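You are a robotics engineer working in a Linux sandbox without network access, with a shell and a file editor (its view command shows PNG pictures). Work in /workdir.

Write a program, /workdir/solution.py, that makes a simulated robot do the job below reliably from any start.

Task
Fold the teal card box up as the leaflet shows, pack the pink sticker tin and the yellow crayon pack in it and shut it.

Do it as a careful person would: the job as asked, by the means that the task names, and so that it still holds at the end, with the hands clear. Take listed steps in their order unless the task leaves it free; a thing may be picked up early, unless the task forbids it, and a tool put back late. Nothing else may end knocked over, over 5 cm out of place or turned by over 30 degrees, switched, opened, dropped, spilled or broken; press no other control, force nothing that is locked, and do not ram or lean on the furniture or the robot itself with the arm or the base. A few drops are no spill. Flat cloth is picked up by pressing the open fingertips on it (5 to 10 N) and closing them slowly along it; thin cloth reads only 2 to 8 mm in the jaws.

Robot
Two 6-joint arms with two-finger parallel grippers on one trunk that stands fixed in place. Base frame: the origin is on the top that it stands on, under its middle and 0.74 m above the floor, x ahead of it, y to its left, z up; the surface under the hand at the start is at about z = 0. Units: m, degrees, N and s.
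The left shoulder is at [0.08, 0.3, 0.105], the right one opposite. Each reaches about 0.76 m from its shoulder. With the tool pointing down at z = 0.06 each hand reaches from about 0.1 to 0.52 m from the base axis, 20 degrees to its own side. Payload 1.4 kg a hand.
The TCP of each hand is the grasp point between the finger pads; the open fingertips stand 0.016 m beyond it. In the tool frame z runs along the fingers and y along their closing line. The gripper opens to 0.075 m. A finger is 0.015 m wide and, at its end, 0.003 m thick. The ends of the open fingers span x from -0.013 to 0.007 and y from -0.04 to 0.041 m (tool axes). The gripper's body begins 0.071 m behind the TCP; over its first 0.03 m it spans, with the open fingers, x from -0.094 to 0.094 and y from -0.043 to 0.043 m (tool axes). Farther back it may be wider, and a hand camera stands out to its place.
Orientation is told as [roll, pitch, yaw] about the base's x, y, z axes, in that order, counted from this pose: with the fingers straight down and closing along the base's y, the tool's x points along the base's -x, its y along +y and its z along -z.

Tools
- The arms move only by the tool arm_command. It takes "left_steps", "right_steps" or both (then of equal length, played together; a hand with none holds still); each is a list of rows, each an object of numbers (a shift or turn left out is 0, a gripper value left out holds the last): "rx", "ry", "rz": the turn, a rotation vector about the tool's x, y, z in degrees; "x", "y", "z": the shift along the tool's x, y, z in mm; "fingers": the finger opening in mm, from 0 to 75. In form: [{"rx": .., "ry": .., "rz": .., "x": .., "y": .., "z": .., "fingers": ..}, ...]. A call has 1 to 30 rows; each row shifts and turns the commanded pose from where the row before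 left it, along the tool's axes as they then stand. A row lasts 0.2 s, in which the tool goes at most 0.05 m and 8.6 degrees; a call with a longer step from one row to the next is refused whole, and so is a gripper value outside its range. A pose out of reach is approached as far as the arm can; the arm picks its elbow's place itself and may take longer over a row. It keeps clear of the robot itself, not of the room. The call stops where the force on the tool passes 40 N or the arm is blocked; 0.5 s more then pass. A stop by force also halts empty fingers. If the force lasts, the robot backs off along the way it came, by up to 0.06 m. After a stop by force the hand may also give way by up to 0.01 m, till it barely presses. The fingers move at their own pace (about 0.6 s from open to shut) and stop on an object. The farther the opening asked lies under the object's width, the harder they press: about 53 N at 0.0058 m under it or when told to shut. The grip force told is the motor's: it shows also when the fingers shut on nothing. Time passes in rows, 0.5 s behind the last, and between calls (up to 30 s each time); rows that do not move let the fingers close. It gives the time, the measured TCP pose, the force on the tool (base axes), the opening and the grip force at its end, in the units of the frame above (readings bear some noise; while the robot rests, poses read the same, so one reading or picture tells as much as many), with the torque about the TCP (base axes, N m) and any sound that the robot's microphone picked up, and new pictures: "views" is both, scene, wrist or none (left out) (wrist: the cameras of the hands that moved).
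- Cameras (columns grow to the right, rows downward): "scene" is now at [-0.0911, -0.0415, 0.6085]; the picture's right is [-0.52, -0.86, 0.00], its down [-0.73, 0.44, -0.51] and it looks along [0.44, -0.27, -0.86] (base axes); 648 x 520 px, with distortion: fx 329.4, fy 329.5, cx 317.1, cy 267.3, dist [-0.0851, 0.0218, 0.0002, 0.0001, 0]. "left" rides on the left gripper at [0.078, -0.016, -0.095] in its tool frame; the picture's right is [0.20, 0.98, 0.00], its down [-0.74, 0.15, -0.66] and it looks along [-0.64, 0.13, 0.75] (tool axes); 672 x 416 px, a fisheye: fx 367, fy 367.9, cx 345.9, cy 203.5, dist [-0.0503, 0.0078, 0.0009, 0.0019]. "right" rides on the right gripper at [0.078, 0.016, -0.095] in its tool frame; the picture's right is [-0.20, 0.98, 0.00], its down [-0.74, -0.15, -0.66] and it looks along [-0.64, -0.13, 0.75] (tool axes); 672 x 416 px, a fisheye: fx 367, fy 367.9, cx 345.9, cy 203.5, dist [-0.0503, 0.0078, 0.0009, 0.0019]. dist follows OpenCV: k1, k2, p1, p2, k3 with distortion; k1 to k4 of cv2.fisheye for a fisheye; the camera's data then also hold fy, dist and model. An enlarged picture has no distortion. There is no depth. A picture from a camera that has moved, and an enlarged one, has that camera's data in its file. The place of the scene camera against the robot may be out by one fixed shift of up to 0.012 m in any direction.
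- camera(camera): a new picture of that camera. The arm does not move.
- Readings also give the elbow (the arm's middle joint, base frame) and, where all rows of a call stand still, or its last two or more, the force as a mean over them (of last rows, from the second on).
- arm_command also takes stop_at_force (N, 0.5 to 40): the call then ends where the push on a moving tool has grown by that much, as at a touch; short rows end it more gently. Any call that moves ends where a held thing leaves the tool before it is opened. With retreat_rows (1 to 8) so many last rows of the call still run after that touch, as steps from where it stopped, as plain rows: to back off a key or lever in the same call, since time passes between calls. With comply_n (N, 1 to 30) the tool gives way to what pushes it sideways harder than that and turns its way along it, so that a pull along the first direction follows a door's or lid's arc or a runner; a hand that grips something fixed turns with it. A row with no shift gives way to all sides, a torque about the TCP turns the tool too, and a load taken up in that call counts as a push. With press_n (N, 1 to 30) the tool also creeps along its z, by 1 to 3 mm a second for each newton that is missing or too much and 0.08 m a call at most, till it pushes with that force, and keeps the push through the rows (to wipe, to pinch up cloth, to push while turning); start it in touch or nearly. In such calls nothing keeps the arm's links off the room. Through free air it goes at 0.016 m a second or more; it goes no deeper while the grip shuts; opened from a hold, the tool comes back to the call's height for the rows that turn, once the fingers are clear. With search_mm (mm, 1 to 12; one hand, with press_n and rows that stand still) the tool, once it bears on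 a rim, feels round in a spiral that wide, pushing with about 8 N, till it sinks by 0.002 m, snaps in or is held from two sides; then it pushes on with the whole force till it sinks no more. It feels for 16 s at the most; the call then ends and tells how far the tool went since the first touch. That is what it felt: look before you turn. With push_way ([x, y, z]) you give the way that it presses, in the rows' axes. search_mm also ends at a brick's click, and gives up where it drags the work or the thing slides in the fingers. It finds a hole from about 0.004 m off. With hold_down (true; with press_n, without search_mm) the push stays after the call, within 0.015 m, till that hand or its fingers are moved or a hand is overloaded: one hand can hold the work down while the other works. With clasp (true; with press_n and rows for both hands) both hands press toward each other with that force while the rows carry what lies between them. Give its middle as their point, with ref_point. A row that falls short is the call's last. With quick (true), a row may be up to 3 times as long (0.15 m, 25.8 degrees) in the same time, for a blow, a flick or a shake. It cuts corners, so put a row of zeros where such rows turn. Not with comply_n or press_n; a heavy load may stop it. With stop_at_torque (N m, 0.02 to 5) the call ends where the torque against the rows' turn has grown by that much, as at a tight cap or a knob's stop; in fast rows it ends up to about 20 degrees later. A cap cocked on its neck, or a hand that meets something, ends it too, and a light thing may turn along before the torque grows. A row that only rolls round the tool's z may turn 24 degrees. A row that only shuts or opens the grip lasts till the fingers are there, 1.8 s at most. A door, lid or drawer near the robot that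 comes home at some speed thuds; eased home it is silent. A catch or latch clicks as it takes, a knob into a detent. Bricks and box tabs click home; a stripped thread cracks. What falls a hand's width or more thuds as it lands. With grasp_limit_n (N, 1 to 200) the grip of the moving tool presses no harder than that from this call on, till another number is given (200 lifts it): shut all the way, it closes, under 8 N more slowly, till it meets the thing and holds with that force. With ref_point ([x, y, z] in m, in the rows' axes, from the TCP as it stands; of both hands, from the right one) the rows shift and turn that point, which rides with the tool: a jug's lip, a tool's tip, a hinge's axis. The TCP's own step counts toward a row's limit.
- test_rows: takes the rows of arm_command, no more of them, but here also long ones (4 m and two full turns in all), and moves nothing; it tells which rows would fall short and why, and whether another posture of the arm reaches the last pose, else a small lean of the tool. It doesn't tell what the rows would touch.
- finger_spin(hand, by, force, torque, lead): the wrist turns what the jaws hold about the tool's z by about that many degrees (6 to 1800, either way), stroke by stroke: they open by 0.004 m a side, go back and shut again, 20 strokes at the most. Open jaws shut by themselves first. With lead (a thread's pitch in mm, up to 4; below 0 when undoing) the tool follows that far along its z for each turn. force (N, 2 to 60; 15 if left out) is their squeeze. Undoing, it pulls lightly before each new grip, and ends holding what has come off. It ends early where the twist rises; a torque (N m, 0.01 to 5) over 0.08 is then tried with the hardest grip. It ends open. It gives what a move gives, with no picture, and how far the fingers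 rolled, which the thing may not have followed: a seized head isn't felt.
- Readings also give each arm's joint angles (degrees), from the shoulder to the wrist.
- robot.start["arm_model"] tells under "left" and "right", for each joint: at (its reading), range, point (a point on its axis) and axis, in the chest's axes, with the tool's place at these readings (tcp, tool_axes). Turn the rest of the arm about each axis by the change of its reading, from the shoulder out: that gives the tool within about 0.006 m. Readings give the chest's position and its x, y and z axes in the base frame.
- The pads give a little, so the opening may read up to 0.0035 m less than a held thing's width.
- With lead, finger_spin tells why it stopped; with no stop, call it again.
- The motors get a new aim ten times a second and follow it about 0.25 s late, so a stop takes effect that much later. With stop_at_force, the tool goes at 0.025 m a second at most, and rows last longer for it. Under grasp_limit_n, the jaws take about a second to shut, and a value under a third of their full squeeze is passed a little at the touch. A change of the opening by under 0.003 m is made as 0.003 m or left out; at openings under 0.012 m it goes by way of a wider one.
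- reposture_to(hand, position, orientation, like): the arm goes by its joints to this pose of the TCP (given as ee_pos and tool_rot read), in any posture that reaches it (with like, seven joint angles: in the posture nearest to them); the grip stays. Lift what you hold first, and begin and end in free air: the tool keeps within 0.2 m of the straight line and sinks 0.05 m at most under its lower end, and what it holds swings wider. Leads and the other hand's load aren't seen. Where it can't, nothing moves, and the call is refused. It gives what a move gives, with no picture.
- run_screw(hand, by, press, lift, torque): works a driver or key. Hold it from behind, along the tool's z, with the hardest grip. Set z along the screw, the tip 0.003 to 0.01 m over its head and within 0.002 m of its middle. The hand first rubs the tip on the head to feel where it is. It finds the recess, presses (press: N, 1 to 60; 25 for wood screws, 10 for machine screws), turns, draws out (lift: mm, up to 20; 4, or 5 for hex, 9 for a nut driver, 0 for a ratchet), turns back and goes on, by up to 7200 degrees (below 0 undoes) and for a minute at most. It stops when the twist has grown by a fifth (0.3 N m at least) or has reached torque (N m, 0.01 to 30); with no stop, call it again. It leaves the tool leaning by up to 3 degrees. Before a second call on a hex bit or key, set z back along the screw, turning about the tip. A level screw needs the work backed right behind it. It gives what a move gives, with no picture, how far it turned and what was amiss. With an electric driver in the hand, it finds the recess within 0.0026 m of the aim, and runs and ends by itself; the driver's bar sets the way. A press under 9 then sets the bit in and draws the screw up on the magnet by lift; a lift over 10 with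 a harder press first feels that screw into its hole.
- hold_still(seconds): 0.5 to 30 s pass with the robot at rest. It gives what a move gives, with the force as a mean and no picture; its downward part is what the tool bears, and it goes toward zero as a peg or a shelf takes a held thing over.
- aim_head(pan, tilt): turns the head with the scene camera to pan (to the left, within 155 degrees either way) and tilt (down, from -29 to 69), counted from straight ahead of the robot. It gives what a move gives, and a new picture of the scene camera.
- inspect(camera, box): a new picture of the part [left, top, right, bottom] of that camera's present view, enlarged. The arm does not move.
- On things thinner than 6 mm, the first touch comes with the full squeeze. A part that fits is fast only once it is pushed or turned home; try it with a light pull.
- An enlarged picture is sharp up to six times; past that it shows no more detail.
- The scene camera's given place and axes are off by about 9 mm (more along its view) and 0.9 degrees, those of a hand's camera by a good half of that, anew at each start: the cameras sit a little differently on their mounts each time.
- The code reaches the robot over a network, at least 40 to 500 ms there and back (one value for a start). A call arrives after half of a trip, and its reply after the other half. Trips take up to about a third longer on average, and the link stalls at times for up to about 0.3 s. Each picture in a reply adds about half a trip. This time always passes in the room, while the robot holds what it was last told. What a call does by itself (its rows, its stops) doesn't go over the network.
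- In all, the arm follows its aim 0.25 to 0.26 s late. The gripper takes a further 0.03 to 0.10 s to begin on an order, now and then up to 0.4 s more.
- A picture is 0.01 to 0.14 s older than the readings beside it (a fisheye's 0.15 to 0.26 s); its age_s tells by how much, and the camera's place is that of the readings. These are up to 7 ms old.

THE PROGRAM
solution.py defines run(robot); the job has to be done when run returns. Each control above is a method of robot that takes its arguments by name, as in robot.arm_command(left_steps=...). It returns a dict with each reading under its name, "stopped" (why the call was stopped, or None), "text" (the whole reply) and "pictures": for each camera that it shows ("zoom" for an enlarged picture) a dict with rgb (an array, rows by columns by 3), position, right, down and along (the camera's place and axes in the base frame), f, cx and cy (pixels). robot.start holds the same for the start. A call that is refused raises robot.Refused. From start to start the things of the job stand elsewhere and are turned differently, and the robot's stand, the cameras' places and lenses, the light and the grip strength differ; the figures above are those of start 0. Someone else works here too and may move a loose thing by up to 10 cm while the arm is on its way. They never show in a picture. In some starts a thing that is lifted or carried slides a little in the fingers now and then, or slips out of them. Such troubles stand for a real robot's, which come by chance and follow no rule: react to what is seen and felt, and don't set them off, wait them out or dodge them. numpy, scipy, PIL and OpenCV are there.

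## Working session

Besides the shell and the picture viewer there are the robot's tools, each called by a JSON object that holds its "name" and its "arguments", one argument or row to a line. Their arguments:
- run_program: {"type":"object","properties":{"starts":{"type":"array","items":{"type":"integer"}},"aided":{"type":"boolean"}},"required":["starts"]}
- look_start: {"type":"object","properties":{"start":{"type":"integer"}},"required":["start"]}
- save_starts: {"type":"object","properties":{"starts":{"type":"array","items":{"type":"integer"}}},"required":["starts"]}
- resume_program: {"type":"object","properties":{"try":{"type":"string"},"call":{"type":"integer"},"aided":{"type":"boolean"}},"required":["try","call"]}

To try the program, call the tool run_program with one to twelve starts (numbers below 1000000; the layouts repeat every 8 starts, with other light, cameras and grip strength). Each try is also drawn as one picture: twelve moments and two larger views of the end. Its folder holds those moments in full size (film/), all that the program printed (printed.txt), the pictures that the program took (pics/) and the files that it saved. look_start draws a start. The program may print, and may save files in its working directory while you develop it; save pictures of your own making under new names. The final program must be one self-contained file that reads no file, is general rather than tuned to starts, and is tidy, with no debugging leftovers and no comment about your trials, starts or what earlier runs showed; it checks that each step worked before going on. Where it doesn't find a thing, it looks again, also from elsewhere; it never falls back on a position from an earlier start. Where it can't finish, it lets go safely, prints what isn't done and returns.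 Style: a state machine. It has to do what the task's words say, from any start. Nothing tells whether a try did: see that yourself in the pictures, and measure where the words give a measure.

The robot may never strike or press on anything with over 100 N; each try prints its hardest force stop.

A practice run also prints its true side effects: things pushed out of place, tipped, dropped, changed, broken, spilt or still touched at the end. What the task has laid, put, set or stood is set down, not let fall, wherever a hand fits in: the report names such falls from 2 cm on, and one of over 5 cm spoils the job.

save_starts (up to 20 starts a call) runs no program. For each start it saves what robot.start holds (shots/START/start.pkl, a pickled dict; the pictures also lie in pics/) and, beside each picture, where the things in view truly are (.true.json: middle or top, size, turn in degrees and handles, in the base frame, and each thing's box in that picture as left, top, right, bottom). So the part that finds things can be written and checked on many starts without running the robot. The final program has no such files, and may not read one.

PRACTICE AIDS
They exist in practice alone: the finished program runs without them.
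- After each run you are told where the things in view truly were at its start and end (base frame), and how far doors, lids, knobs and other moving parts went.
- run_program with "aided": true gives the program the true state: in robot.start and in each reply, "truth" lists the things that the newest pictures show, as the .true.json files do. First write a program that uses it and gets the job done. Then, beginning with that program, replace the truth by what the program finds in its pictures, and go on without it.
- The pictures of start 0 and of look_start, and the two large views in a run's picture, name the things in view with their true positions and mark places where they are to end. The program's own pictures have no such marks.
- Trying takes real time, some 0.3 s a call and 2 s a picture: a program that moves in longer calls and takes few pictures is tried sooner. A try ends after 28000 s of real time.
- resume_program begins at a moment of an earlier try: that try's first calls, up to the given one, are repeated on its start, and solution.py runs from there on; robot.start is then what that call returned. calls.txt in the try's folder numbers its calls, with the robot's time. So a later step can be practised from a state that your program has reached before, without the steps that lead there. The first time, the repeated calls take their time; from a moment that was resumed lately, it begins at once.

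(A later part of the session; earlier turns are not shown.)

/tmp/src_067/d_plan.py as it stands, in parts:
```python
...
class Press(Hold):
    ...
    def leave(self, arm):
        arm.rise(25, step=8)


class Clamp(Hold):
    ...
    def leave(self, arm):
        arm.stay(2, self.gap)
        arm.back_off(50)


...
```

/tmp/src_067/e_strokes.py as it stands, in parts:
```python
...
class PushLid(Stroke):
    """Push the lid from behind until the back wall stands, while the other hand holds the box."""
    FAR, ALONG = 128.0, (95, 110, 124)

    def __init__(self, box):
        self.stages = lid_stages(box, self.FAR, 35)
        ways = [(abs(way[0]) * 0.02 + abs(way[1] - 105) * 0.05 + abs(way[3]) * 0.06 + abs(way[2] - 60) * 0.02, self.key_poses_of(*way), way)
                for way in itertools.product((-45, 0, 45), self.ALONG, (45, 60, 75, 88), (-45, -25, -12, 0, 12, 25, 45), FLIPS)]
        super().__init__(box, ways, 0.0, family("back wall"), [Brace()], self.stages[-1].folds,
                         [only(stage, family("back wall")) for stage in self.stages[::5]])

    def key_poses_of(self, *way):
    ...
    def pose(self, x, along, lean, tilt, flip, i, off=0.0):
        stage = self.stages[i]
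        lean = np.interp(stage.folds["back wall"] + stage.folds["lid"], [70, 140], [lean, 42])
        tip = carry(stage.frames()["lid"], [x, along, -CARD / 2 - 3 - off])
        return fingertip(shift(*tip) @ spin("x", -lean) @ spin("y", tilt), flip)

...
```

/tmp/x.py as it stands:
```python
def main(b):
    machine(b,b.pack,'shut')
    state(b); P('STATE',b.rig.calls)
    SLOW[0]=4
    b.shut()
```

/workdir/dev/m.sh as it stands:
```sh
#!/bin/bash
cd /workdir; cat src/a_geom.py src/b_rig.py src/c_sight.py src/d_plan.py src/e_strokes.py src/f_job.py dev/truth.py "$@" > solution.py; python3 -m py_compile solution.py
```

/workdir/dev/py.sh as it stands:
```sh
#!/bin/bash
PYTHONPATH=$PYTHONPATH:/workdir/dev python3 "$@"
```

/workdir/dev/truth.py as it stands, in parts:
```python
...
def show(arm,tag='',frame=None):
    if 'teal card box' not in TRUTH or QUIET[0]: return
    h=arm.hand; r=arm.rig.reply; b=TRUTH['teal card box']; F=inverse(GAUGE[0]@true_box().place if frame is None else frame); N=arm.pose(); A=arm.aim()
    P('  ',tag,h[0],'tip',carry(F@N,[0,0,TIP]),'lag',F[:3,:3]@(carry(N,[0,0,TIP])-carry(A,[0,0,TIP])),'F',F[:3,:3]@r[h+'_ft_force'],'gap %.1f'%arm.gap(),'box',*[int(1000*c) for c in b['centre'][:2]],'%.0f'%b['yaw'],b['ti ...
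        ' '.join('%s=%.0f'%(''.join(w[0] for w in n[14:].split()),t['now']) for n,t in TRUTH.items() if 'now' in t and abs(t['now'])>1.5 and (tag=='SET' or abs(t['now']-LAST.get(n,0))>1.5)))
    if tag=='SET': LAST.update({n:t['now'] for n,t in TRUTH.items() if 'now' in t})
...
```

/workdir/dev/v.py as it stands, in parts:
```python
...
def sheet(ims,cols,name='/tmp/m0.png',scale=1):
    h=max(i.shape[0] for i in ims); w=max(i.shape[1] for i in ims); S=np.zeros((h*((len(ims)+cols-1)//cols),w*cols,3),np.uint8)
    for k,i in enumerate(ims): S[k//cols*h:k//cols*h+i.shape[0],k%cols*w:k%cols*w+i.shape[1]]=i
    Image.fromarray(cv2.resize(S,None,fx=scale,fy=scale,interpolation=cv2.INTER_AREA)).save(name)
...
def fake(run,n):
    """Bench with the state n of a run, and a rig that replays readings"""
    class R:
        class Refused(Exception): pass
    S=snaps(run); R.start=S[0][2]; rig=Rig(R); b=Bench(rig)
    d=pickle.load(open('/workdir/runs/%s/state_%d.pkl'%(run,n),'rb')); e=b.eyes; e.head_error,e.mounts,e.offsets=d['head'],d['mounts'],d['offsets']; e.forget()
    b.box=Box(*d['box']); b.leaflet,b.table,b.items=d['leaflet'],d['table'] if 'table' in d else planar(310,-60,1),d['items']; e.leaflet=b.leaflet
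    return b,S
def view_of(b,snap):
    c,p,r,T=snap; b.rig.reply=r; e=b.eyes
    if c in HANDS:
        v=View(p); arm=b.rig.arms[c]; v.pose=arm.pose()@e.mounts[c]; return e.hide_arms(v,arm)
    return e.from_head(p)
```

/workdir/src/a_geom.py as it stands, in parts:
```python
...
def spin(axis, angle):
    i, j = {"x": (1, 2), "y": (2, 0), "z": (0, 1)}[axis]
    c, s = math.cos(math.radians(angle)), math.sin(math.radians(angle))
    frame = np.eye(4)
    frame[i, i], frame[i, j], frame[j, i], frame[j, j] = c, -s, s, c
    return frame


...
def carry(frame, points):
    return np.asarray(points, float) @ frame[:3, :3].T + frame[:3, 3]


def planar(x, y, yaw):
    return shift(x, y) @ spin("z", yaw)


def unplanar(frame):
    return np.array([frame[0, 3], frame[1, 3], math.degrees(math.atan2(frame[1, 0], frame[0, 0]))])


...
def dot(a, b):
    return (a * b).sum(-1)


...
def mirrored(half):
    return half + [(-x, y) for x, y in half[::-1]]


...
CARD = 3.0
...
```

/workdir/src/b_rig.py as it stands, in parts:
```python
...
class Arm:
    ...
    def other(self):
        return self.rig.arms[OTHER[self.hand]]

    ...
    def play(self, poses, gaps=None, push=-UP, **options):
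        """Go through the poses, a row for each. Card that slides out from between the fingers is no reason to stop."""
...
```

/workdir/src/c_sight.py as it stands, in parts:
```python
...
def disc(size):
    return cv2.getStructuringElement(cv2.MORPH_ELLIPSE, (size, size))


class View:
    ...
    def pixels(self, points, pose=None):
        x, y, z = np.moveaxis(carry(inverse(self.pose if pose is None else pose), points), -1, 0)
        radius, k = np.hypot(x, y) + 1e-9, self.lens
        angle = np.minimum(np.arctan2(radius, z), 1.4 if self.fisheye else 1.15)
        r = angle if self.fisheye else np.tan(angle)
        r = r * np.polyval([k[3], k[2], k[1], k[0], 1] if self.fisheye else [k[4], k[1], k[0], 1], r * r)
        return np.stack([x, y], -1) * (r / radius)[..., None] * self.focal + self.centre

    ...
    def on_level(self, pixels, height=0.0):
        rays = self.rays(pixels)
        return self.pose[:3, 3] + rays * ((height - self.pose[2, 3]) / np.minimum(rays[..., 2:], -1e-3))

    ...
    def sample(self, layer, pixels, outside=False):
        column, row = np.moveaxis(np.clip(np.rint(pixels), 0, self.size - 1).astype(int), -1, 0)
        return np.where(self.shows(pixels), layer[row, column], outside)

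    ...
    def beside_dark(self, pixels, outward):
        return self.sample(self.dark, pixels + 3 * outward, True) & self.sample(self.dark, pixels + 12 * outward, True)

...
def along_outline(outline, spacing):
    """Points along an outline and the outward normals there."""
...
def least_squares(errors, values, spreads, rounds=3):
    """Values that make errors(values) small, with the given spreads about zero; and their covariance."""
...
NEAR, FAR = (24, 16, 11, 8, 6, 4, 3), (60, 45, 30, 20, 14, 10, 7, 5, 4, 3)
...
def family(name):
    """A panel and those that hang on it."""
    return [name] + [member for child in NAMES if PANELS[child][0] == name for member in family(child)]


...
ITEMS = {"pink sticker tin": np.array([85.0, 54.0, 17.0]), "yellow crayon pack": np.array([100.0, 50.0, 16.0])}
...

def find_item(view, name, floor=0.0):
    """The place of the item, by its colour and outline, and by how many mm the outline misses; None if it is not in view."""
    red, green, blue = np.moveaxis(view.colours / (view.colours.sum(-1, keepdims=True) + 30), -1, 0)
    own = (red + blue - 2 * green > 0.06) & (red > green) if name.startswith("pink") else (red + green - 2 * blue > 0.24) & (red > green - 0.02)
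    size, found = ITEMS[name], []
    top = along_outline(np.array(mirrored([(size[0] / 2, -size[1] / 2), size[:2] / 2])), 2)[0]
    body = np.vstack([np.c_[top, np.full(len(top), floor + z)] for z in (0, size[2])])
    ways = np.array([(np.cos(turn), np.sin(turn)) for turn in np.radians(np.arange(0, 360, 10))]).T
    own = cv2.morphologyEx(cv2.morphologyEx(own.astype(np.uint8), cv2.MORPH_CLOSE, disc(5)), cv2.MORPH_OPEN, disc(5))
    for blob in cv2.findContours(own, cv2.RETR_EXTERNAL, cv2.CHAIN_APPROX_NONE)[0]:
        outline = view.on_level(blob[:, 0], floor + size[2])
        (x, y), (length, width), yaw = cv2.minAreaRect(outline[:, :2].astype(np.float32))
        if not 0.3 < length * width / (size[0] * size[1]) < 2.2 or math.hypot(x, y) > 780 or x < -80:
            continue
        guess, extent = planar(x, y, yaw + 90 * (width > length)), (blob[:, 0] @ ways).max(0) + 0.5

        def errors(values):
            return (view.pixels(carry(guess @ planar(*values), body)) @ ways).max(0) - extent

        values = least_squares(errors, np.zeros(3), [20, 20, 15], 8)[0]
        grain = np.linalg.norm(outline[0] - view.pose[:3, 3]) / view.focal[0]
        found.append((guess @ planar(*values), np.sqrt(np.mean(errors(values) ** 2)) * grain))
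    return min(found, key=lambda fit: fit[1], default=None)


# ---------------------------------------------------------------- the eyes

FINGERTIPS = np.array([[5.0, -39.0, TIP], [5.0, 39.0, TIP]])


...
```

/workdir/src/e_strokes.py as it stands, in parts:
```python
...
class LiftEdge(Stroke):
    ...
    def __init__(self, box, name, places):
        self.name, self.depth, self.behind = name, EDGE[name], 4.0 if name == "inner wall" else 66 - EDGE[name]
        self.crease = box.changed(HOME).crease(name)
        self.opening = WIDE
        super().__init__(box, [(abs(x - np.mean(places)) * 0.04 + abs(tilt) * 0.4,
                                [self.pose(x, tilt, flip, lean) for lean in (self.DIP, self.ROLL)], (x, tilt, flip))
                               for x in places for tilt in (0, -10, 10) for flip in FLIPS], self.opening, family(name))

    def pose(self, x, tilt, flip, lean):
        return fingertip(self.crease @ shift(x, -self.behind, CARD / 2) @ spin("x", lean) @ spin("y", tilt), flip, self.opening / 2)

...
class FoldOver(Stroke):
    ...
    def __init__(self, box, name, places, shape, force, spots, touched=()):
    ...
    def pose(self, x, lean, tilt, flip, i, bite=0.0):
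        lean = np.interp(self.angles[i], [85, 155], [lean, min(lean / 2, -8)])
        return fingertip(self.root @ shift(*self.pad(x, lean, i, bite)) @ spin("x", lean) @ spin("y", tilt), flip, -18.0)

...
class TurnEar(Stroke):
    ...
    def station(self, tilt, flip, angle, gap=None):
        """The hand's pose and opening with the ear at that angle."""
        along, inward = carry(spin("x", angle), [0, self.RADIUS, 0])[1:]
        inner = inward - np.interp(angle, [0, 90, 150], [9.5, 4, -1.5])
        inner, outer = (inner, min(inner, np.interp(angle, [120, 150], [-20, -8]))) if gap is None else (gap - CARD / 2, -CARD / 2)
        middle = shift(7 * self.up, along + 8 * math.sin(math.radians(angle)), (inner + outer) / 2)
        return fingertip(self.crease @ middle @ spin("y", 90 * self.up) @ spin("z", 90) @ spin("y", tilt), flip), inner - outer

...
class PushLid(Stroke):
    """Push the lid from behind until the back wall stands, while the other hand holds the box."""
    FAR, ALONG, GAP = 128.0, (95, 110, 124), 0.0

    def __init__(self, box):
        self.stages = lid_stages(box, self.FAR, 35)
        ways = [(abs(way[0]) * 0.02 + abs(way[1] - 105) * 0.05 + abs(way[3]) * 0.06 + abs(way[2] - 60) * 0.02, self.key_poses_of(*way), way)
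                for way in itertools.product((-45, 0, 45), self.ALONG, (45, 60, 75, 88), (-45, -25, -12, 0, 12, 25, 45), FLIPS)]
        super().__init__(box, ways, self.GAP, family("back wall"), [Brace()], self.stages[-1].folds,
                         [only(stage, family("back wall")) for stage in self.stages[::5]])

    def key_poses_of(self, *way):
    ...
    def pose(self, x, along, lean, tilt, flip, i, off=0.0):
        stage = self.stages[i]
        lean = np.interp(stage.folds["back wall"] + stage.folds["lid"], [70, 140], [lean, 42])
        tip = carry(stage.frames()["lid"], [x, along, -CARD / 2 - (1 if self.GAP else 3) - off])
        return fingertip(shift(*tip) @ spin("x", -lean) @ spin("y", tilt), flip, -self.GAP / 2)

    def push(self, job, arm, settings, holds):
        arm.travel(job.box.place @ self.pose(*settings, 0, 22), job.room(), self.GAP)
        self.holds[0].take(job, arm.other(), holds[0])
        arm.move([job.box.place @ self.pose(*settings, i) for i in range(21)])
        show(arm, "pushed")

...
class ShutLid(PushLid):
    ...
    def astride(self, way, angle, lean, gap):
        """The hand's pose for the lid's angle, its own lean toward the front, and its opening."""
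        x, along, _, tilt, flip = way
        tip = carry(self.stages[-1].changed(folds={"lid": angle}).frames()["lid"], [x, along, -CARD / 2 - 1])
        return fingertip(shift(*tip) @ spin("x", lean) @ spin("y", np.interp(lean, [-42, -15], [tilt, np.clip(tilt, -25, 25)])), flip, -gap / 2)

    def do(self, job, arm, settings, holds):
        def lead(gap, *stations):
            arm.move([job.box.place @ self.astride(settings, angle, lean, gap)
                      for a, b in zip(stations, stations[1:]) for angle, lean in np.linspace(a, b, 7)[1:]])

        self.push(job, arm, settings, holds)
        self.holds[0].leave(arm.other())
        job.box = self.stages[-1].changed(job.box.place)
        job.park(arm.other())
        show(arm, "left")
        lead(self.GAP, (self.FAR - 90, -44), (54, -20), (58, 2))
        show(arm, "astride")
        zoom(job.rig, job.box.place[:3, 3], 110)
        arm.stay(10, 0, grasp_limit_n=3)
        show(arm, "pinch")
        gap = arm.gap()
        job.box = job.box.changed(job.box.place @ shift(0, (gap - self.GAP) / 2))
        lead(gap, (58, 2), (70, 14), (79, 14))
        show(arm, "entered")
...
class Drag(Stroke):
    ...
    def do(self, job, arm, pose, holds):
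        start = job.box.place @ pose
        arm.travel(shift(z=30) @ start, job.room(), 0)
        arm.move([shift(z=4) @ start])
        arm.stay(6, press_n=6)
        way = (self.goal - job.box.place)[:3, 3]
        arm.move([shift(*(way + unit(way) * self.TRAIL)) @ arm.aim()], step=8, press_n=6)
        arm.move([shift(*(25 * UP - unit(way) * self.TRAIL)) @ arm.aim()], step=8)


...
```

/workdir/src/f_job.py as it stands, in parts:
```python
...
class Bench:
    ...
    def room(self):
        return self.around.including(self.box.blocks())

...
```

```bash
cd /workdir; ls runs | tail -2; cat runs/068_start6/out.txt | cut -c1-220
```

```text
067_start6
068_start6
    at [261.  16. -20.] err [-8.2  4.   0.9] wt+3 rlw+3 | ls=89 rbe=92 lfe=90 lbe=91 fw=90 wt=87 iw=92 bw=37 l=16 rlw=86 llw=86 lf=93 | STATE 715
   locate pink sticker tin (array([ 177.9, -409.6,  125.1]), np.float64(27.7)) [0.169, -0.439, 0.009] 30.0
   locate pink sticker tin (array([ 165.4, -444.5,   31.1]), np.float64(3.0)) [0.169, -0.439, 0.009] 30.0
   locate pink sticker tin (array([ 167.1, -443.1,   33.1]), np.float64(9.2)) [0.169, -0.439, 0.009] 30.0
   locate pink sticker tin (array([ 165.6, -444.2,   31. ]), np.float64(3.0)) [0.169, -0.439, 0.009] 30.0
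-- Pack pink sticker tin 7.1 right  call 727
   item (array([ 166.4, -442.6,   30.5]), np.float64(2.7153155564245837)) [ 165.6 -444.2   31. ] [0.169, -0.439, 0.009] 30.0
   down r tip [-0.1  0.5 18.4] lag [-0.1  0.5 -0.1] F [0.8 2.8 6.7] gap 74.8 box 261 16 -20 0 rs=89
HITCH pack the fingers are not beside the pink sticker tin
   look 509 0.96 at [261.  16. -20.] err [-8.2  4.   0.9] wt+3 rlw+3 | rs=89 | STATE 737
   locate pink sticker tin (array([ 200.8, -458.4,  123.4]), np.float64(25.6)) [0.194, -0.486, 0.009] 30.0
   locate pink sticker tin (array([ 194.1, -484.9,   33.5]), np.float64(4.0)) [0.194, -0.486, 0.009] 30.0
   locate pink sticker tin (array([ 195.7, -489.6,   32. ]), np.float64(1.1)) [0.194, -0.486, 0.009] 30.0
-- Pack pink sticker tin 7.1 right  call 744
   item (array([ 192.6, -488.4,   30.3]), np.float64(3.123638808966807)) [ 195.7 -489.6   32. ] [0.194, -0.486, 0.009] 30.0
HITCH pack the pink sticker tin is not under the hand
   look 510 0.96 at [261.  16. -20.] err [-8.2  4.   0.9] wt+3 rlw+3 |  | STATE 751
   locate pink sticker tin (array([ 201. , -458.4,  123.2]), np.float64(25.2)) [0.194, -0.486, 0.009] 30.0
   locate pink sticker tin (array([ 193.5, -485.4,   33.3]), np.float64(4.0)) [0.194, -0.486, 0.009] 30.0
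   locate pink sticker tin (array([ 195.6, -489.6,   31.8]), np.float64(1.2)) [0.194, -0.486, 0.009] 30.0
-- Pack pink sticker tin 7.1 right  call 758
   item (array([ 192.6, -488.5,   30.2]), np.float64(3.156248424352261)) [ 195.6 -489.6   31.8] [0.194, -0.486, 0.009] 30.0
HITCH pack the pink sticker tin is not under the hand
   look 510 0.96 at [261.  16. -20.] err [-8.2  4.   0.9] wt+3 rlw+3 |  | STATE 765
   locate pink sticker tin (array([ 200.9, -458.4,  123.4]), np.float64(25.1)) [0.194, -0.486, 0.009] 30.0
   locate pink sticker tin (array([ 193.3, -485.4,   33. ]), np.float64(4.0)) [0.194, -0.486, 0.009] 30.0
   locate pink sticker tin (array([ 195.7, -489.4,   32. ]), np.float64(1.3)) [0.194, -0.486, 0.009] 30.0
-- Pack pink sticker tin 7.1 right  call 772
   item (array([ 192.9, -490.2,   31. ]), np.float64(3.6463183764903144)) [ 195.7 -489.4   32. ] [0.194, -0.486, 0.009] 30.0
HITCH pack the pink sticker tin is not under the hand
   look 509 0.96 at [261.  16. -20.] err [-8.2  4.   0.9] wt+3 rlw+3 |  | STATE 779
   locate pink sticker tin (array([ 200.9, -458.4,  123.3]), np.float64(24.8)) [0.194, -0.486, 0.009] 30.0
   locate pink sticker tin (array([ 194.6, -484.8,   33.6]), np.float64(4.1)) [0.194, -0.486, 0.009] 30.0
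   locate pink sticker tin (array([ 195.5, -489.3,   31.8]), np.float64(1.2)) [0.194, -0.486, 0.009] 30.0
-- Pack pink sticker tin 7.1 right  call 786
   item (array([ 192.4, -490.5,   30.8]), np.float64(3.667586147929838)) [ 195.5 -489.3   31.8] [0.194, -0.486, 0.009] 30.0
HITCH pack the pink sticker tin is not under the hand
   look 510 0.96 at [261.  16. -20.] err [-8.2  4.   0.9] wt+3 rlw+3 |  | STATE 793
STATE 793
-- ShutLid  7.8 left (0, 118, 60, -25, 1) [  0. -79.] call 793
   hold r tip [  1.  -76.9  60.9] lag [-0.7  6.9 -0. ] F [ 1.8 -4.  13.5] gap 0.0 box 261 21 -20 0 lf=97 bw=34
     .0 l tip [  3.  166.3 166.6] lag [ 1.3  5.3 -5.1] F [-3.4  4.7  4.5] gap 62.9 box 261 21 -20 0 l=6 bw=50
     .4 l tip [  3.5 125.9 184.1] lag [ 2.8  7.1 -6.9] F [-1.3  6.4  3.3] gap 63.2 box 262 21 -20 0 lf=91 l=-26 bw=86
     .8 l tip [  6.4  97.6 190.3] lag [15.3 19.7 -7.8] F [-2.2 12.4 12.1] gap 63.9 box 264 14 -24 0 lf=90 l=-20 bw=91 lbe=96
     .12 l tip [  7.9  71.3 191.1] lag [26.9 32.4 -2. ] F [-7.  15.1 13. ] gap 65.6 box 267 2 -32 0 lf=87 l=-10 bw=91 lbe=96 rbe=110
stopped in row 4 (left hand): the held thing left the tool; the commanded pose is now the measured one
     .16 l tip [ 12.2 202.  183.7] lag [0. 0. 0.] F [2.2 1.  2.4] gap 61.9 box 169 -152 -32 0 l=2 bw=47 lbe=95
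     .20 l tip [ 11.  165.5 171.8] lag [ 8.4 -0.6  7.1] F [1.1 5.3 4.4] gap 61.9 box 167 -149 -30 0 l=72 lbe=94
   pushed l tip [ 11.  165.5 171.8] lag [ 8.4 -0.6  7.1] F [1.1 5.3 4.4] gap 61.9 box 167 -149 -30 0 l=72 lbe=94
   left l tip [  9.8 165.2 172.2] lag [ 7.8 -1.4  7.5] F [0.3 2.8 3.9] gap 61.9 box 166 -149 -30 0 l=73 rlw=85 lbe=94
     .0 l tip [ 10.9 139.9 170.2] lag [  6.6 -14.7  20.3] F [-4.3  4.3 15.1] gap 61.5 box 166 -149 -30 0 l=82 rlw=85 lbe=94
     .4 l tip [ 12.1 146.6 152.5] lag [ 5.8 -0.3 16.9] F [-6.1  7.9 24.2] gap 61.9 box 166 -149 -30 0 l=77 rlw=85 lbe=94
     .8 l tip [ 13.1 172.9 135.5] lag [ 6.4 29.8 12.2] F [ 1.2  7.8 12.9] gap 62.6 box 166 -149 -30 0 l=64 rlw=85 lbe=94
   astride l tip [ 13.1 172.9 135.5] lag [ 6.4 29.8 12.2] F [ 1.2  7.8 12.9] gap 62.6 box 166 -149 -30 0 l=64 rlw=85 lbe=94
     .0 l tip [ 13.  172.7 135.4] lag [ 6.3 29.7 12.2] F [ 2.8  8.4 12.9] gap 62.6 box 166 -149 -30 0 l=64 rlw=85 lbe=94
     .4 l tip [ 13.  172.7 135.4] lag [ 6.3 29.7 12.2] F [ 1.2  7.7 12.4] gap 62.6 box 166 -149 -30 0 l=64 rlw=85 lbe=94
     .8 l tip [ 12.9 172.7 135.4] lag [ 6.2 29.6 12.2] F [ 1.7  6.6 13.6] gap 62.6 box 166 -149 -30 0 l=64 rlw=85 lbe=94
   pinch l tip [ 12.9 172.7 135.4] lag [ 6.2 29.6 12.2] F [ 1.7  6.6 13.6] gap 62.6 box 166 -149 -30 0 l=64 rlw=85 lbe=94
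     .0 l tip [ 12.6 178.2 125. ] lag [ 4.  42.6 20.5] F [ 3.6  9.5 15.2] gap 63.2 box 166 -149 -30 0 l=62 rlw=85 lbe=94
     .4 l tip [ 11.7 184.6 119. ] lag [ 1.8 53.9 30. ] F [ 3.4 11.4 17.2] gap 58.5 box 166 -149 -30 0 l=60 rlw=85 lbe=94
     .8 l tip [ 10.6 195.  114.2] lag [ 0.5 66.5 37.1] F [ 7.1 11.7 20.6] gap 51.7 box 166 -150 -30 0 lf=99 l=57 rlw=85 lbe=94
   entered l tip [ 10.6 195.  114.2] lag [ 0.5 66.5 37.1] F [ 7.1 11.7 20.6] gap 51.7 box 166 -150 -30 0 lf=99 l=57 rlw=85 lbe=94
   opened l tip [ 11.5 187.5 108. ] lag [-0.9 59.5 30.9] F [ 4.  12.5 15.9] gap 75.1 box 165 -149 -30 0 lf=99 l=56 rlw=85 lbe=94
     .0 l tip [ 13.6 196.3 104.1] lag [ 0.7 69.7 25.4] F [ 4.7 11.4 18. ] gap 75.1 box 165 -149 -30 0 lf=99 l=51 rlw=85 lbe=94
     .4 l tip [ 15.1 205.9  97.8] lag [ 2.1 80.1 17.4] F [ 4.9 15.8 17.8] gap 75.1 box 165 -149 -30 0 lf=99 l=45 rlw=85 lbe=94
STOPPED call 823 stopped in row 4 (left hand): the arm was blocked (hand on something outside); the commanded pose is now the measured one {'left_ee_pos': [0.2714, 0.0271, 0.1086], 'left_ft_force': [0.9, -1.9, 0.7], 'lef
Traceback (most recent call last):
  File "solution.py", line 2132, in run
    try: main(begin(robot))
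         ~~~~^^^^^^^^^^^^^^
  File "solution.py", line 2165, in main
    b.shut()
    ~~~~~~^^
  File "solution.py", line 2052, in shut
    self.work(ShutLid(self.box), {"back wall": 90, "lid": 90})
    ~~~~~~~~~^^^^^^^^^^^^^^^^^^^^^^^^^^^^^^^^^^^^^^^^^^^^^^^^^
  File "solution.py", line 1937, in work
    self.perform(stroke, self.box.changed(folds=folds))
    ~~~~~~~~~~~~^^^^^^^^^^^^^^^^^^^^^^^^^^^^^^^^^^^^^^^
  File "solution.py", line 1860, in perform
    stroke.do(self, arm, settings, holds)
    ~~~~~~~~~^^^^^^^^^^^^^^^^^^^^^^^^^^^^
  File "solution.py", line 1559, in do
    lead(gap + 16, (79, 14), (81, 0), (86, -14))
    ~~~~^^^^^^^^^^^^^^^^^^^^^^^^^^^^^^^^^^^^^^^^
  File "solution.py", line 1538, in lead
    arm.move([job.box.place @ self.astride(settings, angle, lean, gap)
    ~~~~~~~~^^^^^^^^^^^^^^^^^^^^^^^^^^^^^^^^^^^^^^^^^^^^^^^^^^^^^^^^^^
  File "solution.py", line 442, in move
    self.play([pose for a, b in zip(starts, poses) for pose in between(a, b, step, turn)], gap, **options)
    ~~~~~~~~~^^^^^^^^^^^^^^^^^^^^^^^^^^^^^^^^^^^^^^^^^^^^^^^^^^^^^^^^^^^^^^^^^^^^^^^^^^^^^^^^^^^^^^^^^^^^^
  File "solution.py", line 2141, in play
    _play(s,poses[i:i+n],gaps if np.ndim(gaps)==0 else gaps[i:i+n],**k); show(s,'  .%d'%i)
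    ~~~~~^^^^^^^^^^^^^^^^^^^^^^^^^^^^^^^^^^^^^^^^^^^^^^^^^^^^^^^^^^^^^^
  File "solution.py", line 429, in play
    raise Hitch(f"{self.hand} arm: {trouble}")
<run_path>.Hitch: left arm: stopped in row 4 (left hand): the arm was blocked (hand on something outside); the commanded pose is now the measured one
```

```bash
cd /workdir; cat > /tmp/t.py <<'EOF'
from v import *
b,S=fake('068_start6',737)
ims=[]
for sn in S:
    if sn[0]!='right': continue
    v=view_of(b,sn); r=find_item(v,'pink sticker tin'); 
    if not r: continue
    im=v.colours.clip(0,255).astype(np.uint8).copy()
    size=ITEMS['pink sticker tin']; top=along_outline(np.array(mirrored([(size[0]/2,-size[1]/2),size[:2]/2])),4)[0]
    for z in (0,17):
        for p in v.pixels(carry(r[0],np.c_[top,np.full(len(top),z)])): cv2.circle(im,tuple(int(round(q)) for q in p),1,(0,255,0) if z else (0,0,255),-1)
    c=v.pixels(r[0][:3,3]).astype(int); x0=int(np.clip(c[0]-140,0,672-280)); y0=int(np.clip(c[1]-110,0,416-220))
    ims.append(im[y0:y0+220,x0:x0+280]); print(sn[2]['call'],r[1])
    if len(ims)==8: break
sheet(ims,4,scale=1.3)
EOF
dev/py.sh /tmp/t.py
```

```text
719 3.0073310171003858
722 9.197261558398722
726 2.9524639209683254
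729 2.7153155564245837
740 4.033078340856234
743 1.0941924611994278
746 3.123638808966807
754 4.043562144159331
```

View /tmp/m0.png

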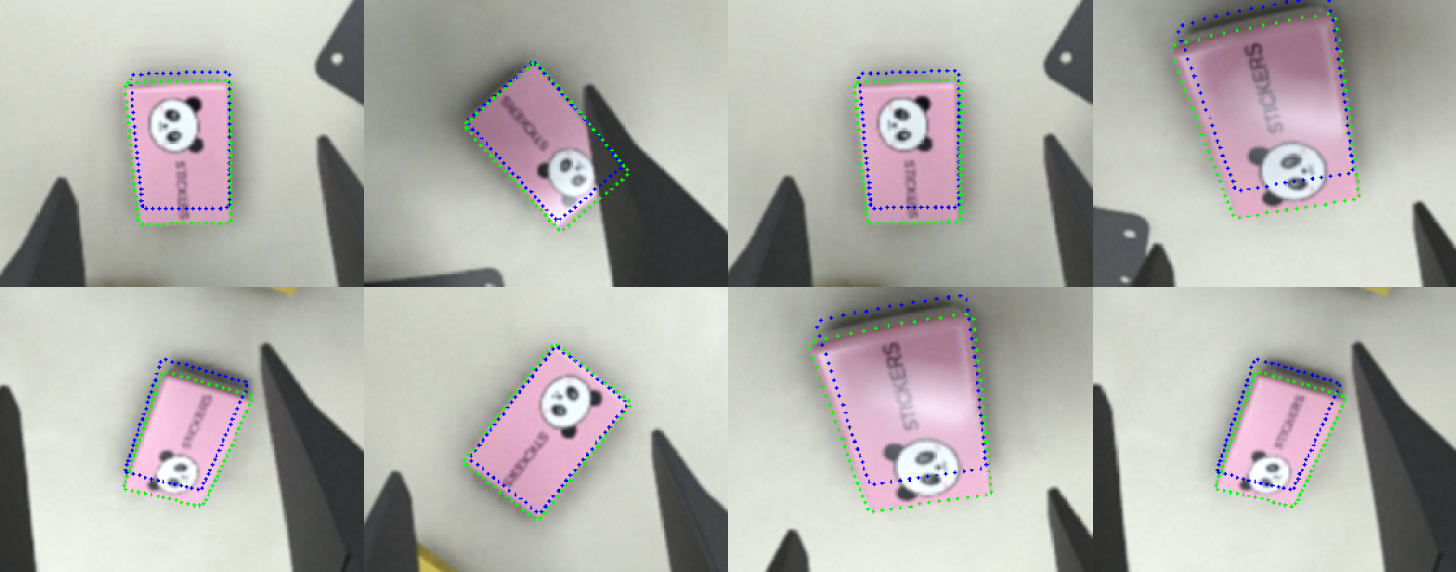

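```bash
cd /workdir; python3 - <<'EOF'
p='src/c_sight.py'; s=open(p).read()
a=s.index('def find_item('); b=s.index('# ---------------------------------------------------------------- the eyes')
s=s[:a]+'''def find_item(view, name, floor=0.0):
    """The place of the item, by its colour and outline, and by how many mm the outline misses; None if it is not in view."""
    red, green, blue = np.moveaxis(view.colours / (view.colours.sum(-1, keepdims=True) + 30), -1, 0)
    if name.startswith("pink"):
        own, coloured_from = (red + blue - 2 * green > 0.05) & (red > green), 12.0
    else:
        own, coloured_from = (red + green - 2 * blue > 0.24) & (red > green - 0.02), 0.0
    size, found = ITEMS[name], []
    top = along_outline(np.array(mirrored([(size[0] / 2, -size[1] / 2), size[:2] / 2])), 2)[0]
    body = np.vstack([np.c_[top, np.full(len(top), floor + z)] for z in (coloured_from, size[2])])
    ways = np.array([(np.cos(turn), np.sin(turn)) for turn in np.radians(np.arange(0, 360, 10))]).T
    own = cv2.morphologyEx(cv2.morphologyEx(own.astype(np.uint8), cv2.MORPH_CLOSE, disc(5)), cv2.MORPH_OPEN, disc(5))
    for blob in cv2.findContours(own, cv2.RETR_EXTERNAL, cv2.CHAIN_APPROX_NONE)[0]:
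        outline = view.on_level(blob[:, 0], floor + size[2])
        (x, y), (length, width), yaw = cv2.minAreaRect(outline[:, :2].astype(np.float32))
        if not 0.12 < length * width / (size[0] * size[1]) < 2.2 or math.hypot(x, y) > 780 or x < -80:
            continue
        guess, extent = planar(x, y, yaw + 90 * (width > length)), (blob[:, 0] @ ways).max(0) + 0.5

        def errors(values):
            return (view.pixels(carry(guess @ planar(*values), body)) @ ways).max(0) - extent

        values = least_squares(errors, np.zeros(3), [20, 20, 15], 8)[0]
        grain = np.linalg.norm(outline[0] - view.pose[:3, 3]) / view.focal[0]
        found.append((guess @ planar(*values), np.percentile(np.abs(errors(values)), 70) * grain))
    return min(found, key=lambda fit: fit[1], default=None)


'''+s[b:]
open(p,'w').write(s)
EOF
dev/m.sh /tmp/x.py; cat > /tmp/t.py <<'EOF'
from v import *
import glob
res=[]
for run in ['068_start6']+['060_start%d'%i for i in range(8)]:
    f=sorted(glob.glob('/workdir/runs/%s/state_*.pkl'%run),key=lambda f:int(f.split('_')[-1][:-4]))
    b,S=fake(run,int(f[0].split('_')[-1][:-4]))
    for n in ITEMS:
        out=[]
        for sn in S[:60]:
            if sn[0]=='zoom' or n not in sn[3]: continue
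            r=find_item(view_of(b,sn),n)
            if r:
                t=sn[3][n]; e=np.linalg.norm(r[0][:2,3]-np.array(t['centre'][:2])*1000); y=(unplanar(r[0])[2]-t['yaw']+90)%180-90
                out.append('%s%.1f/%d/%d'%(sn[0][0],r[1],e,y))
        print(run,n[:4],' '.join(list(dict.fromkeys(out))[:16]))
EOF
dev/py.sh /tmp/t.py
```

```text
068_start6 pink s30.6/28/-79 s32.4/30/-84 r1.6/4/1 r5.7/3/2 r1.7/4/1 r1.0/6/1 s25.4/26/-85 r1.5/1/2 r1.1/3/2 r1.1/5/0 s25.3/27/-86 r1.4/2/2 r1.0/5/1 s24.6/26/-86 r1.7/3/1 s23.4/26/-87
068_start6 yell s2.3/5/0 r4.1/10/-1 r9.0/1/0 r3.5/9/0 r12.5/5/3 r26.4/44/41 r12.5/4/3 r26.5/43/41 r12.3/5/3 r26.7/45/42 r2.2/1/0 s2.4/5/0 r12.2/5/3 r26.8/43/41 r2.1/1/-1
060_start0 pink s1.9/11/0 s1.7/12/0 s2.3/11/0 s9.4/11/0 l20.2/23/-18 l21.8/14/79 s24.9/16/-87
060_start0 yell s14.0/36/-25 s26.2/44/-25 s8.0/17/-8 s7.8/12/0 l1.4/12/0 l0.4/14/1 l18.0/66/-65 l11.3/11/-5 s4.8/13/0
060_start1 pink s2.4/11/0 s2.4/12/0 s2.5/11/0 l10.2/40/-88 r1.1/10/0 r1.0/8/0 r9.7/20/2 l3.1/12/75 l15.7/52/-75 s2.3/11/0 l0.7/25/-1 r0.9/8/0
060_start1 yell s2.0/11/0 s1.8/6/0 s1.5/13/0 l3.4/6/10 l1.5/12/0 l6.1/21/87 l0.6/13/0 l0.3/12/0 r50.6/38/-13 r0.7/10/0 r23.9/10/-1 l1.8/13/12 l2.5/7/-2 r26.0/35/-84 l4.1/29/63 r21.8/41/-59
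060_start2 pink s1.0/2/-1 s26.4/34/-35 s1.5/5/0 s0.9/2/-1 l1.2/3/4 l12.3/24/37 r0.9/1/-1 r2.2/1/0 r1.5/1/-1 l1.9/6/8 l2.0/8/9 l4.8/25/20 l1.0/4/3 l15.7/31/60 l10.9/13/52 l24.2/68/89
060_start2 yell s0.9/4/-1 s1.9/8/-2 s1.0/11/0 s0.8/5/-1 s0.8/4/-1 l22.3/51/67 l25.5/6/-1 l0.6/10/-1 l1.1/6/-1 l0.9/7/-1 r0.9/5/-2 l19.1/35/65 l29.6/60/69 l0.9/14/0 l1.0/9/0 l0.5/14/0
060_start3 pink s1.8/7/2 s45.4/57/-53 s2.0/9/2 s1.6/7/1 l1.7/6/6 l20.6/56/58 r0.7/8/2 r24.5/50/-86 r28.2/60/-57 s2.1/8/1 l9.6/18/10 l7.4/17/4 l3.1/5/6 l28.0/53/43 l28.0/75/39 l1.8/25/11
060_start3 yell s1.4/10/1 s43.9/59/-47 s1.2/7/1 s1.2/10/1 s1.3/10/1 l7.2/19/19 l42.2/72/-79 l0.4/11/1 l16.3/35/0 l0.6/18/1 r21.9/35/28 r1.4/10/2 s1.1/10/1 l13.9/47/16 l7.4/23/25 l23.2/19/17
060_start4 pink s1.1/9/0 s2.1/8/0 s1.9/8/0 s1.7/9/0 s1.6/8/-1 l1.9/9/-4 l0.4/13/0 r7.9/14/0 r5.4/9/0 r0.6/8/0 s1.8/9/-2 l5.1/14/75 l1.6/1/15 l1.3/6/-1 l4.2/21/-85 l3.6/24/-86
060_start4 yell s1.3/11/0 s1.5/9/0 s1.4/10/0 s1.6/10/0 l14.0/18/4 l12.6/10/0 l0.5/11/0 l0.6/11/0 r27.6/34/51 r6.1/11/0 l8.2/33/57 l32.3/64/64 l9.6/8/-89 l10.2/9/-84 l10.2/7/-84 l2.9/15/1
060_start5 pink s2.1/13/0 s2.3/13/0 s2.8/12/0 s2.2/12/0 l21.7/37/-89 s2.8/13/0 l30.0/8/-89 l27.8/7/-79 l2.4/23/89
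060_start5 yell s32.2/41/-27 s33.6/35/-6 s7.2/21/-10 s12.9/29/-9 l1.5/13/-4 l0.6/12/0 l1.4/7/0 l0.9/18/-3 s2.5/14/0 l18.0/40/-45 l19.4/43/-45 l1.9/27/80
060_start6 pink s24.9/27/-82 s26.0/30/-89 s16.9/23/1 s26.5/24/-88 l2.3/1/17 l9.7/3/2 l3.4/4/15 l21.7/24/86 r30.0/29/67 s30.3/28/-79 r16.2/13/24 l0.7/39/8 r1.9/1/12 l2.8/20/-10 r15.2/4/4 l22.7/60/79
060_start6 yell s2.0/6/0 s1.5/6/0 s2.5/5/0 l21.1/52/84 l0.5/2/1 l1.3/3/2 l0.5/0/1 s2.3/5/0 r36.3/61/67 l3.2/62/-88 l26.0/75/55 l25.6/56/76 r25.4/37/-86 l3.0/41/40
060_start7 pink s4.0/16/-2 s4.4/14/-3 s3.3/14/-4 l2.3/14/3 l3.1/19/7 l2.1/17/1 l1.0/20/0 r2.6/19/0 s3.7/14/-6 r29.5/80/81 r1.9/18/2 l0.9/21/-1 l1.0/27/-1 l1.0/25/0 l12.5/57/-85 r1.9/17/0
060_start7 yell s3.5/11/0 s3.9/9/0 s3.6/12/0 s3.5/13/0 l2.5/18/-2 l1.9/19/-2 l0.8/17/-1 r0.8/11/-1 r18.1/18/-2 r7.9/34/79 r8.1/16/-2 s3.6/13/0 r18.7/19/0 l27.7/92/63 r14.1/18/-3 r36.0/80/1
```

```bash
cd /workdir; python3 - <<'EOF'
p='src/c_sight.py'; s=open(p).read()
s=s.replace('''        guess, extent = planar(x, y, yaw + 90 * (width > length)), (blob[:, 0] @ ways).max(0) + 0.5

        def errors(values):
            return (view.pixels(carry(guess @ planar(*values), body)) @ ways).max(0) - extent

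        values = least_squares(errors, np.zeros(3), [20, 20, 15], 8)[0]
        grain = np.linalg.norm(outline[0] - view.pose[:3, 3]) / view.focal[0]
        found.append((guess @ planar(*values), np.percentile(np.abs(errors(values)), 70) * grain))
''','''        guess, outermost = planar(x, y, yaw + 90 * (width > length)), blob[(blob[:, 0] @ ways).argmax(0), 0]
        cut = view.beside_dark(outermost, ways.T) | view.sample(view.blind & ~view.dark, outermost + 4 * ways.T, True)

        def errors(values):
            beyond = (view.pixels(carry(guess @ planar(*values), body)) @ ways).max(0) - dot(outermost, ways.T) - 0.5
            return np.where(cut, np.minimum(beyond, 0), beyond)

        values = least_squares(errors, np.zeros(3), [20, 20, 15], 8)[0]
        grain = np.linalg.norm(outline[0] - view.pose[:3, 3]) / view.focal[0]
        miss = (np.percentile(np.abs(errors(values)), 80) - 0.5) * grain + 60 * max(cut.mean() - 0.3, 0)
        found.append((guess @ planar(*values), miss))
''')
open(p,'w').write(s)

p='src/e_strokes.py'; s=open(p).read()
s=s.replace('''    FAR, ALONG, GAP = 128.0, (95, 110, 124), 0.0
''','''    FAR, ALONG = 128.0, (95, 110, 124)
''').replace('super().__init__(box, ways, self.GAP, family("back wall")','super().__init__(box, ways, 0.0, family("back wall")')
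s=s.replace("-CARD / 2 - (1 if self.GAP else 3) - off])","-CARD / 2 - 3 - off])").replace("spin(\"y\", tilt), flip, -self.GAP / 2)","spin(\"y\", tilt), flip)").replace("job.room(), self.GAP)","job.room(), 0)")
s=s.replace("[70, 140], [lean, 42])","[70, 136], [lean, 46])")
s=s.replace("np.interp(lean, [-42, -15]","np.interp(lean, [-46, -15]")
s=s.replace('''        self.holds[0].leave(arm.other())
        job.box = self.stages''','''        gaps = np.linspace(0, self.GAP, 9)
        arm.play([job.box.place @ self.astride(settings, self.FAR - 90, -48, gap) for gap in gaps[1:]] + [job.box.place @ self.astride(settings, self.FAR - 90, -48, self.GAP)], list(gaps))
        show(arm, "open")
        self.holds[0].leave(arm.other())
        job.box = self.stages''').replace("(self.FAR - 90, -44)","(self.FAR - 90, -48)")
open(p,'w').write(s)
EOF
dev/m.sh /tmp/x.py; dev/py.sh /tmp/t.py;  dev/st.sh 067_start6 714
```

```text
068_start6 pink s15.1/17/81 s16.2/17/-78 r1.5/4/1 r2.2/3/3 r1.6/4/1 r0.8/6/1 s12.9/18/81 r1.6/1/2 r0.8/3/2 r1.0/5/0 s12.8/18/81 r1.2/2/2 r0.9/5/1 s12.7/18/81 r1.4/2/2 r1.7/3/1
068_start6 yell s1.6/5/0 r1.4/10/3 r7.0/1/0 r1.8/10/3 s1.5/5/0 r0.7/5/3 r15.2/13/30 r16.5/12/31 r0.9/5/3 r16.3/12/32 r2.7/1/0 r2.9/5/3 r17.4/13/31 r2.9/1/-1
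060_start0 pink s8.4/13/2 s5.4/13/0 s11.6/12/0 l28.2/11/-21 l18.1/18/89 s12.4/12/81
060_start0 yell s16.4/10/0 s14.7/11/4 s4.6/10/2 s8.9/9/4 l3.7/11/1 l-0.1/14/1 l5.4/50/-87 l2.3/11/-1 s4.7/10/3
060_start1 pink s1.4/11/0 s1.6/12/0 s1.8/11/0 s1.7/11/0 l18.4/40/-86 r1.0/10/0 r2.3/9/-1 r10.3/9/0 l18.0/8/81 l23.3/25/-85 s1.6/11/0 l0.8/25/0 r0.5/8/-1
060_start1 yell s1.6/11/0 s0.8/6/0 s0.8/13/0 s1.1/11/0 s1.2/11/0 l2.1/8/-1 l0.4/12/0 l10.9/17/87 l-0.0/13/0 l-0.1/12/0 r13.7/24/13 r6.9/10/0 r7.5/12/-4 l2.2/13/12 l2.6/7/-2 r15.2/29/87
060_start2 pink s0.2/2/-1 s27.9/16/-28 s0.7/5/0 s0.1/2/-1 l1.0/3/4 l5.7/4/-2 r0.5/1/0 r1.6/0/0 r1.4/1/-1 l7.1/5/2 l5.3/6/3 l5.2/14/-3 l0.6/4/3 l10.3/13/-83 l14.5/20/42 l21.8/40/-82
060_start2 yell s-0.0/4/-1 s-0.0/9/-1 s0.3/11/0 s-0.2/5/-1 s-0.2/4/-1 l19.8/24/71 l7.2/6/0 l0.1/10/-1 l0.8/6/-1 l1.2/7/-1 r6.9/4/-2 l22.2/30/60 l30.7/25/60 l0.9/14/0 l0.7/9/0 l0.4/14/0
060_start3 pink s0.9/7/2 s22.5/36/-54 s1.5/9/3 s0.8/7/2 s0.7/7/1 l1.7/6/6 l14.9/21/81 r0.4/8/2 r26.8/33/-83 r20.4/32/-84 s1.4/8/2 l13.2/18/10 l13.7/17/4 l1.6/11/0 l32.2/53/43 l32.3/75/39
060_start3 yell s0.5/10/1 s21.9/26/-25 s0.2/7/1 s0.2/10/1 s0.1/10/1 l4.2/12/0 l17.1/42/-89 l-0.1/11/1 l8.5/8/0 l0.1/18/1 r16.8/9/2 r8.7/9/2 l18.6/8/5 l15.2/9/8 l23.6/18/-3 l15.7/18/-3
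060_start4 pink s0.1/9/0 s1.1/8/0 s1.0/8/0 s0.6/9/0 s0.5/8/-1 l1.8/8/-6 l-0.1/13/0 r8.7/7/0 r3.9/9/0 r0.3/8/0 s0.8/9/-2 l5.0/12/88 l1.6/1/16 l2.4/6/-1 l9.6/20/-82 l8.1/19/-85
060_start4 yell s0.1/11/0 s0.2/9/0 s0.1/10/0 s0.3/10/0 l2.9/19/3 l7.2/10/0 l-0.0/11/0 l0.3/11/0 r29.3/31/52 r2.3/11/0 s0.4/10/0 l7.7/22/56 l34.9/64/64 l11.2/3/-71 l11.2/5/-64 l11.9/5/-63
060_start5 pink s1.0/14/1 s1.0/14/2 s0.9/14/2 s7.1/13/1 l9.3/30/86 s10.2/15/1 l16.5/59/77 l28.1/7/88 l3.1/21/88
060_start5 yell s12.5/14/4 s11.8/13/6 s0.1/13/1 s2.6/11/4 l1.1/13/-4 l0.1/12/0 l1.2/7/0 l0.2/18/-3 l5.0/41/-63 l7.7/46/-56 l3.1/25/80
060_start6 pink s15.3/17/-76 s14.1/14/79 s12.2/1/1 s13.9/17/81 l1.9/1/17 l11.8/3/1 l2.8/4/15 l30.3/24/86 r24.2/38/49 s15.1/16/81 r3.7/5/0 l0.3/39/8 r1.7/1/12 l0.8/16/-2 r12.4/3/1 l11.2/36/73
060_start6 yell s1.4/6/0 s0.8/6/0 s1.5/5/0 s1.7/5/0 l13.2/41/-81 l0.1/2/1 l0.8/3/2 l0.1/0/1 s1.6/5/0 r18.7/40/-86 l0.3/64/85 l26.7/75/55 l8.9/21/70 r31.9/34/88 l2.9/29/36
060_start7 pink s1.7/17/-3 s2.8/15/0 s1.9/14/-4 s0.8/16/-1 l1.9/14/3 l3.0/19/7 l1.8/17/1 l0.4/20/0 r2.5/19/0 s1.7/13/-7 r11.3/30/79 r1.4/18/2 l0.4/21/-1 l0.6/27/-1 l0.5/25/0 l10.1/27/-85
060_start7 yell s2.5/11/0 s2.5/9/0 s2.1/12/0 s2.0/13/0 l1.8/18/-2 l1.5/19/-2 l0.3/17/-1 r0.3/11/-1 r1.5/18/-2 r4.5/28/-83 r10.3/16/0 s1.9/13/0 r10.5/22/-4 l12.4/59/45 r20.1/17/-2 r17.0/21/7
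```

{"name": "resume_program", "arguments": {
  "try": "067_start6",
  "call": 714,
  "aided": true
}}

```text
start 6: the program ran to its end; ended at 1755 s after 119 calls; force stops 0; side effects: none; picture: runs/069_start6/film.png
truly, at the start (base frame, m): teal card box middle [0.214, -0.122, 0.002], turned 1.0 degrees; pink sticker tin middle [0.169, -0.439, 0.009], turned 30.0 degrees; teal card box inside top [0.214, -0.12, 0.003], turned 1.0 degrees; yellow crayon pack middle [0.328, -0.404, 0.008], turned 32.0 degrees; teal card box right lid wing middle [0.321, 0.099, 0.002], turned to 0.0 degrees (shut 90.0, open 0.0); teal card box lid flap middle [0.211, 0.196, 0.002], turned to 0.0 degrees (shut 90.0, open 0.0); teal card box lid middle [0.212, 0.095, 0.002], turned to 0.0 degrees (shut 90.0, open 0.0); teal card box right back ear middle [0.334, -0.013, 0.002], turned to 0.0 degrees (shut 90.0, open 0.0); card box leaflet middle [0.515, -0.027, 0.133], turned -98.0 degrees; teal card box left lid wing middle [0.102, 0.097, 0.002], turned to 0.0 degrees (shut 90.0, open 0.0); teal card box back wall middle [0.213, -0.011, 0.002], turned to -0.0 degrees (shut 90.0, open 0.0); teal card box inner wall middle [0.216, -0.297, 0.002], turned to -0.0 degrees (shut 90.0, open 0.0); teal card box wall top middle [0.216, -0.265, 0.002], turned to -0.0 degrees (shut 90.0, open 0.0); teal card box left front ear middle [0.095, -0.231, 0.002], turned to -0.0 degrees (shut 90.0, open 0.0); teal card box right side middle [0.335, -0.12, 0.002], turned to -0.0 degrees (shut 90.0, open 0.0); teal card box front wall middle [0.215, -0.232, 0.002], turned to -0.0 degrees (shut 90.0, open 0.0)
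truly, at the end (base frame, m): teal card box middle [0.266, 0.016, 0.002], turned -22.0 degrees; pink sticker tin middle [0.235, 0.031, 0.012], turned -113.0 degrees; teal card box inside top [0.267, 0.018, 0.003], turned -22.0 degrees; yellow crayon pack middle [0.303, 0.007, 0.011], turned 69.0 degrees; teal card box lid middle [0.303, 0.107, 0.121], turned to 53.9 degrees (shut 90.0, open 0.0); teal card box left lid wing middle [0.214, 0.119, 0.118], turned to 88.3 degrees (shut 90.0, open 0.0); teal card box lid flap middle [0.287, 0.067, 0.187], turned to 93.3 degrees (shut 90.0, open 0.0); teal card box left back ear middle [0.238, 0.113, 0.031], turned to 88.8 degrees (shut 90.0, open 0.0); teal card box back wall middle [0.304, 0.109, 0.024], turned to 51.1 degrees (shut 90.0, open 0.0); teal card box right lid wing middle [0.376, 0.053, 0.118], turned to 88.3 degrees (shut 90.0, open 0.0); teal card box right back ear middle [0.354, 0.066, 0.031], turned to 88.8 degrees (shut 90.0, open 0.0); teal card box wall top middle [0.237, -0.057, 0.06], turned to 86.8 degrees (shut 90.0, open 0.0); teal card box front wall middle [0.235, -0.06, 0.031], turned to 89.5 degrees (shut 90.0, open 0.0); teal card box inner wall middle [0.238, -0.053, 0.031], turned to 92.5 degrees (shut 90.0, open 0.0); teal card box left side middle [0.181, 0.051, 0.031], turned to 89.6 degrees (shut 90.0, open 0.0); teal card box left front ear middle [0.179, -0.033, 0.031], turned to 89.6 degrees (shut 90.0, open 0.0)
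truly, parts that move: teal card box right lid wing turns from 90 (shut) to 0 (open) degrees: 0 at the start, 0 to 88.3 on the way, 88.3 at the end; teal card box lid flap turns from 90 (shut) to 0 (open) degrees: 0 at the start, 0 to 121.7 on the way, 93.3 at the end; teal card box lid turns from 90 (shut) to 0 (open) degrees: 0 at the start, 0 to 92.1 on the way, 53.9 at the end; teal card box right back ear turns from 90 (shut) to 0 (open) degrees: 0 at the start, 0 to 92.4 on the way, 88.8 at the end; teal card box left lid wing turns from 90 (shut) to 0 (open) degrees: 0 at the start, 0 to 88.3 on the way, 88.3 at the end; teal card box back wall turns from 90 (shut) to 0 (open) degrees: -0 at the start, -0 to 90.5 on the way, 51.1 at the end; teal card box inner wall turns from 90 (shut) to 0 (open) degrees: -0 at the start, -0 to 92.5 on the way, 92.5 at the end; teal card box wall top turns from 90 (shut) to 0 (open) degrees: -0 at the start, -0 to 87.2 on the way, 86.8 at the end
```

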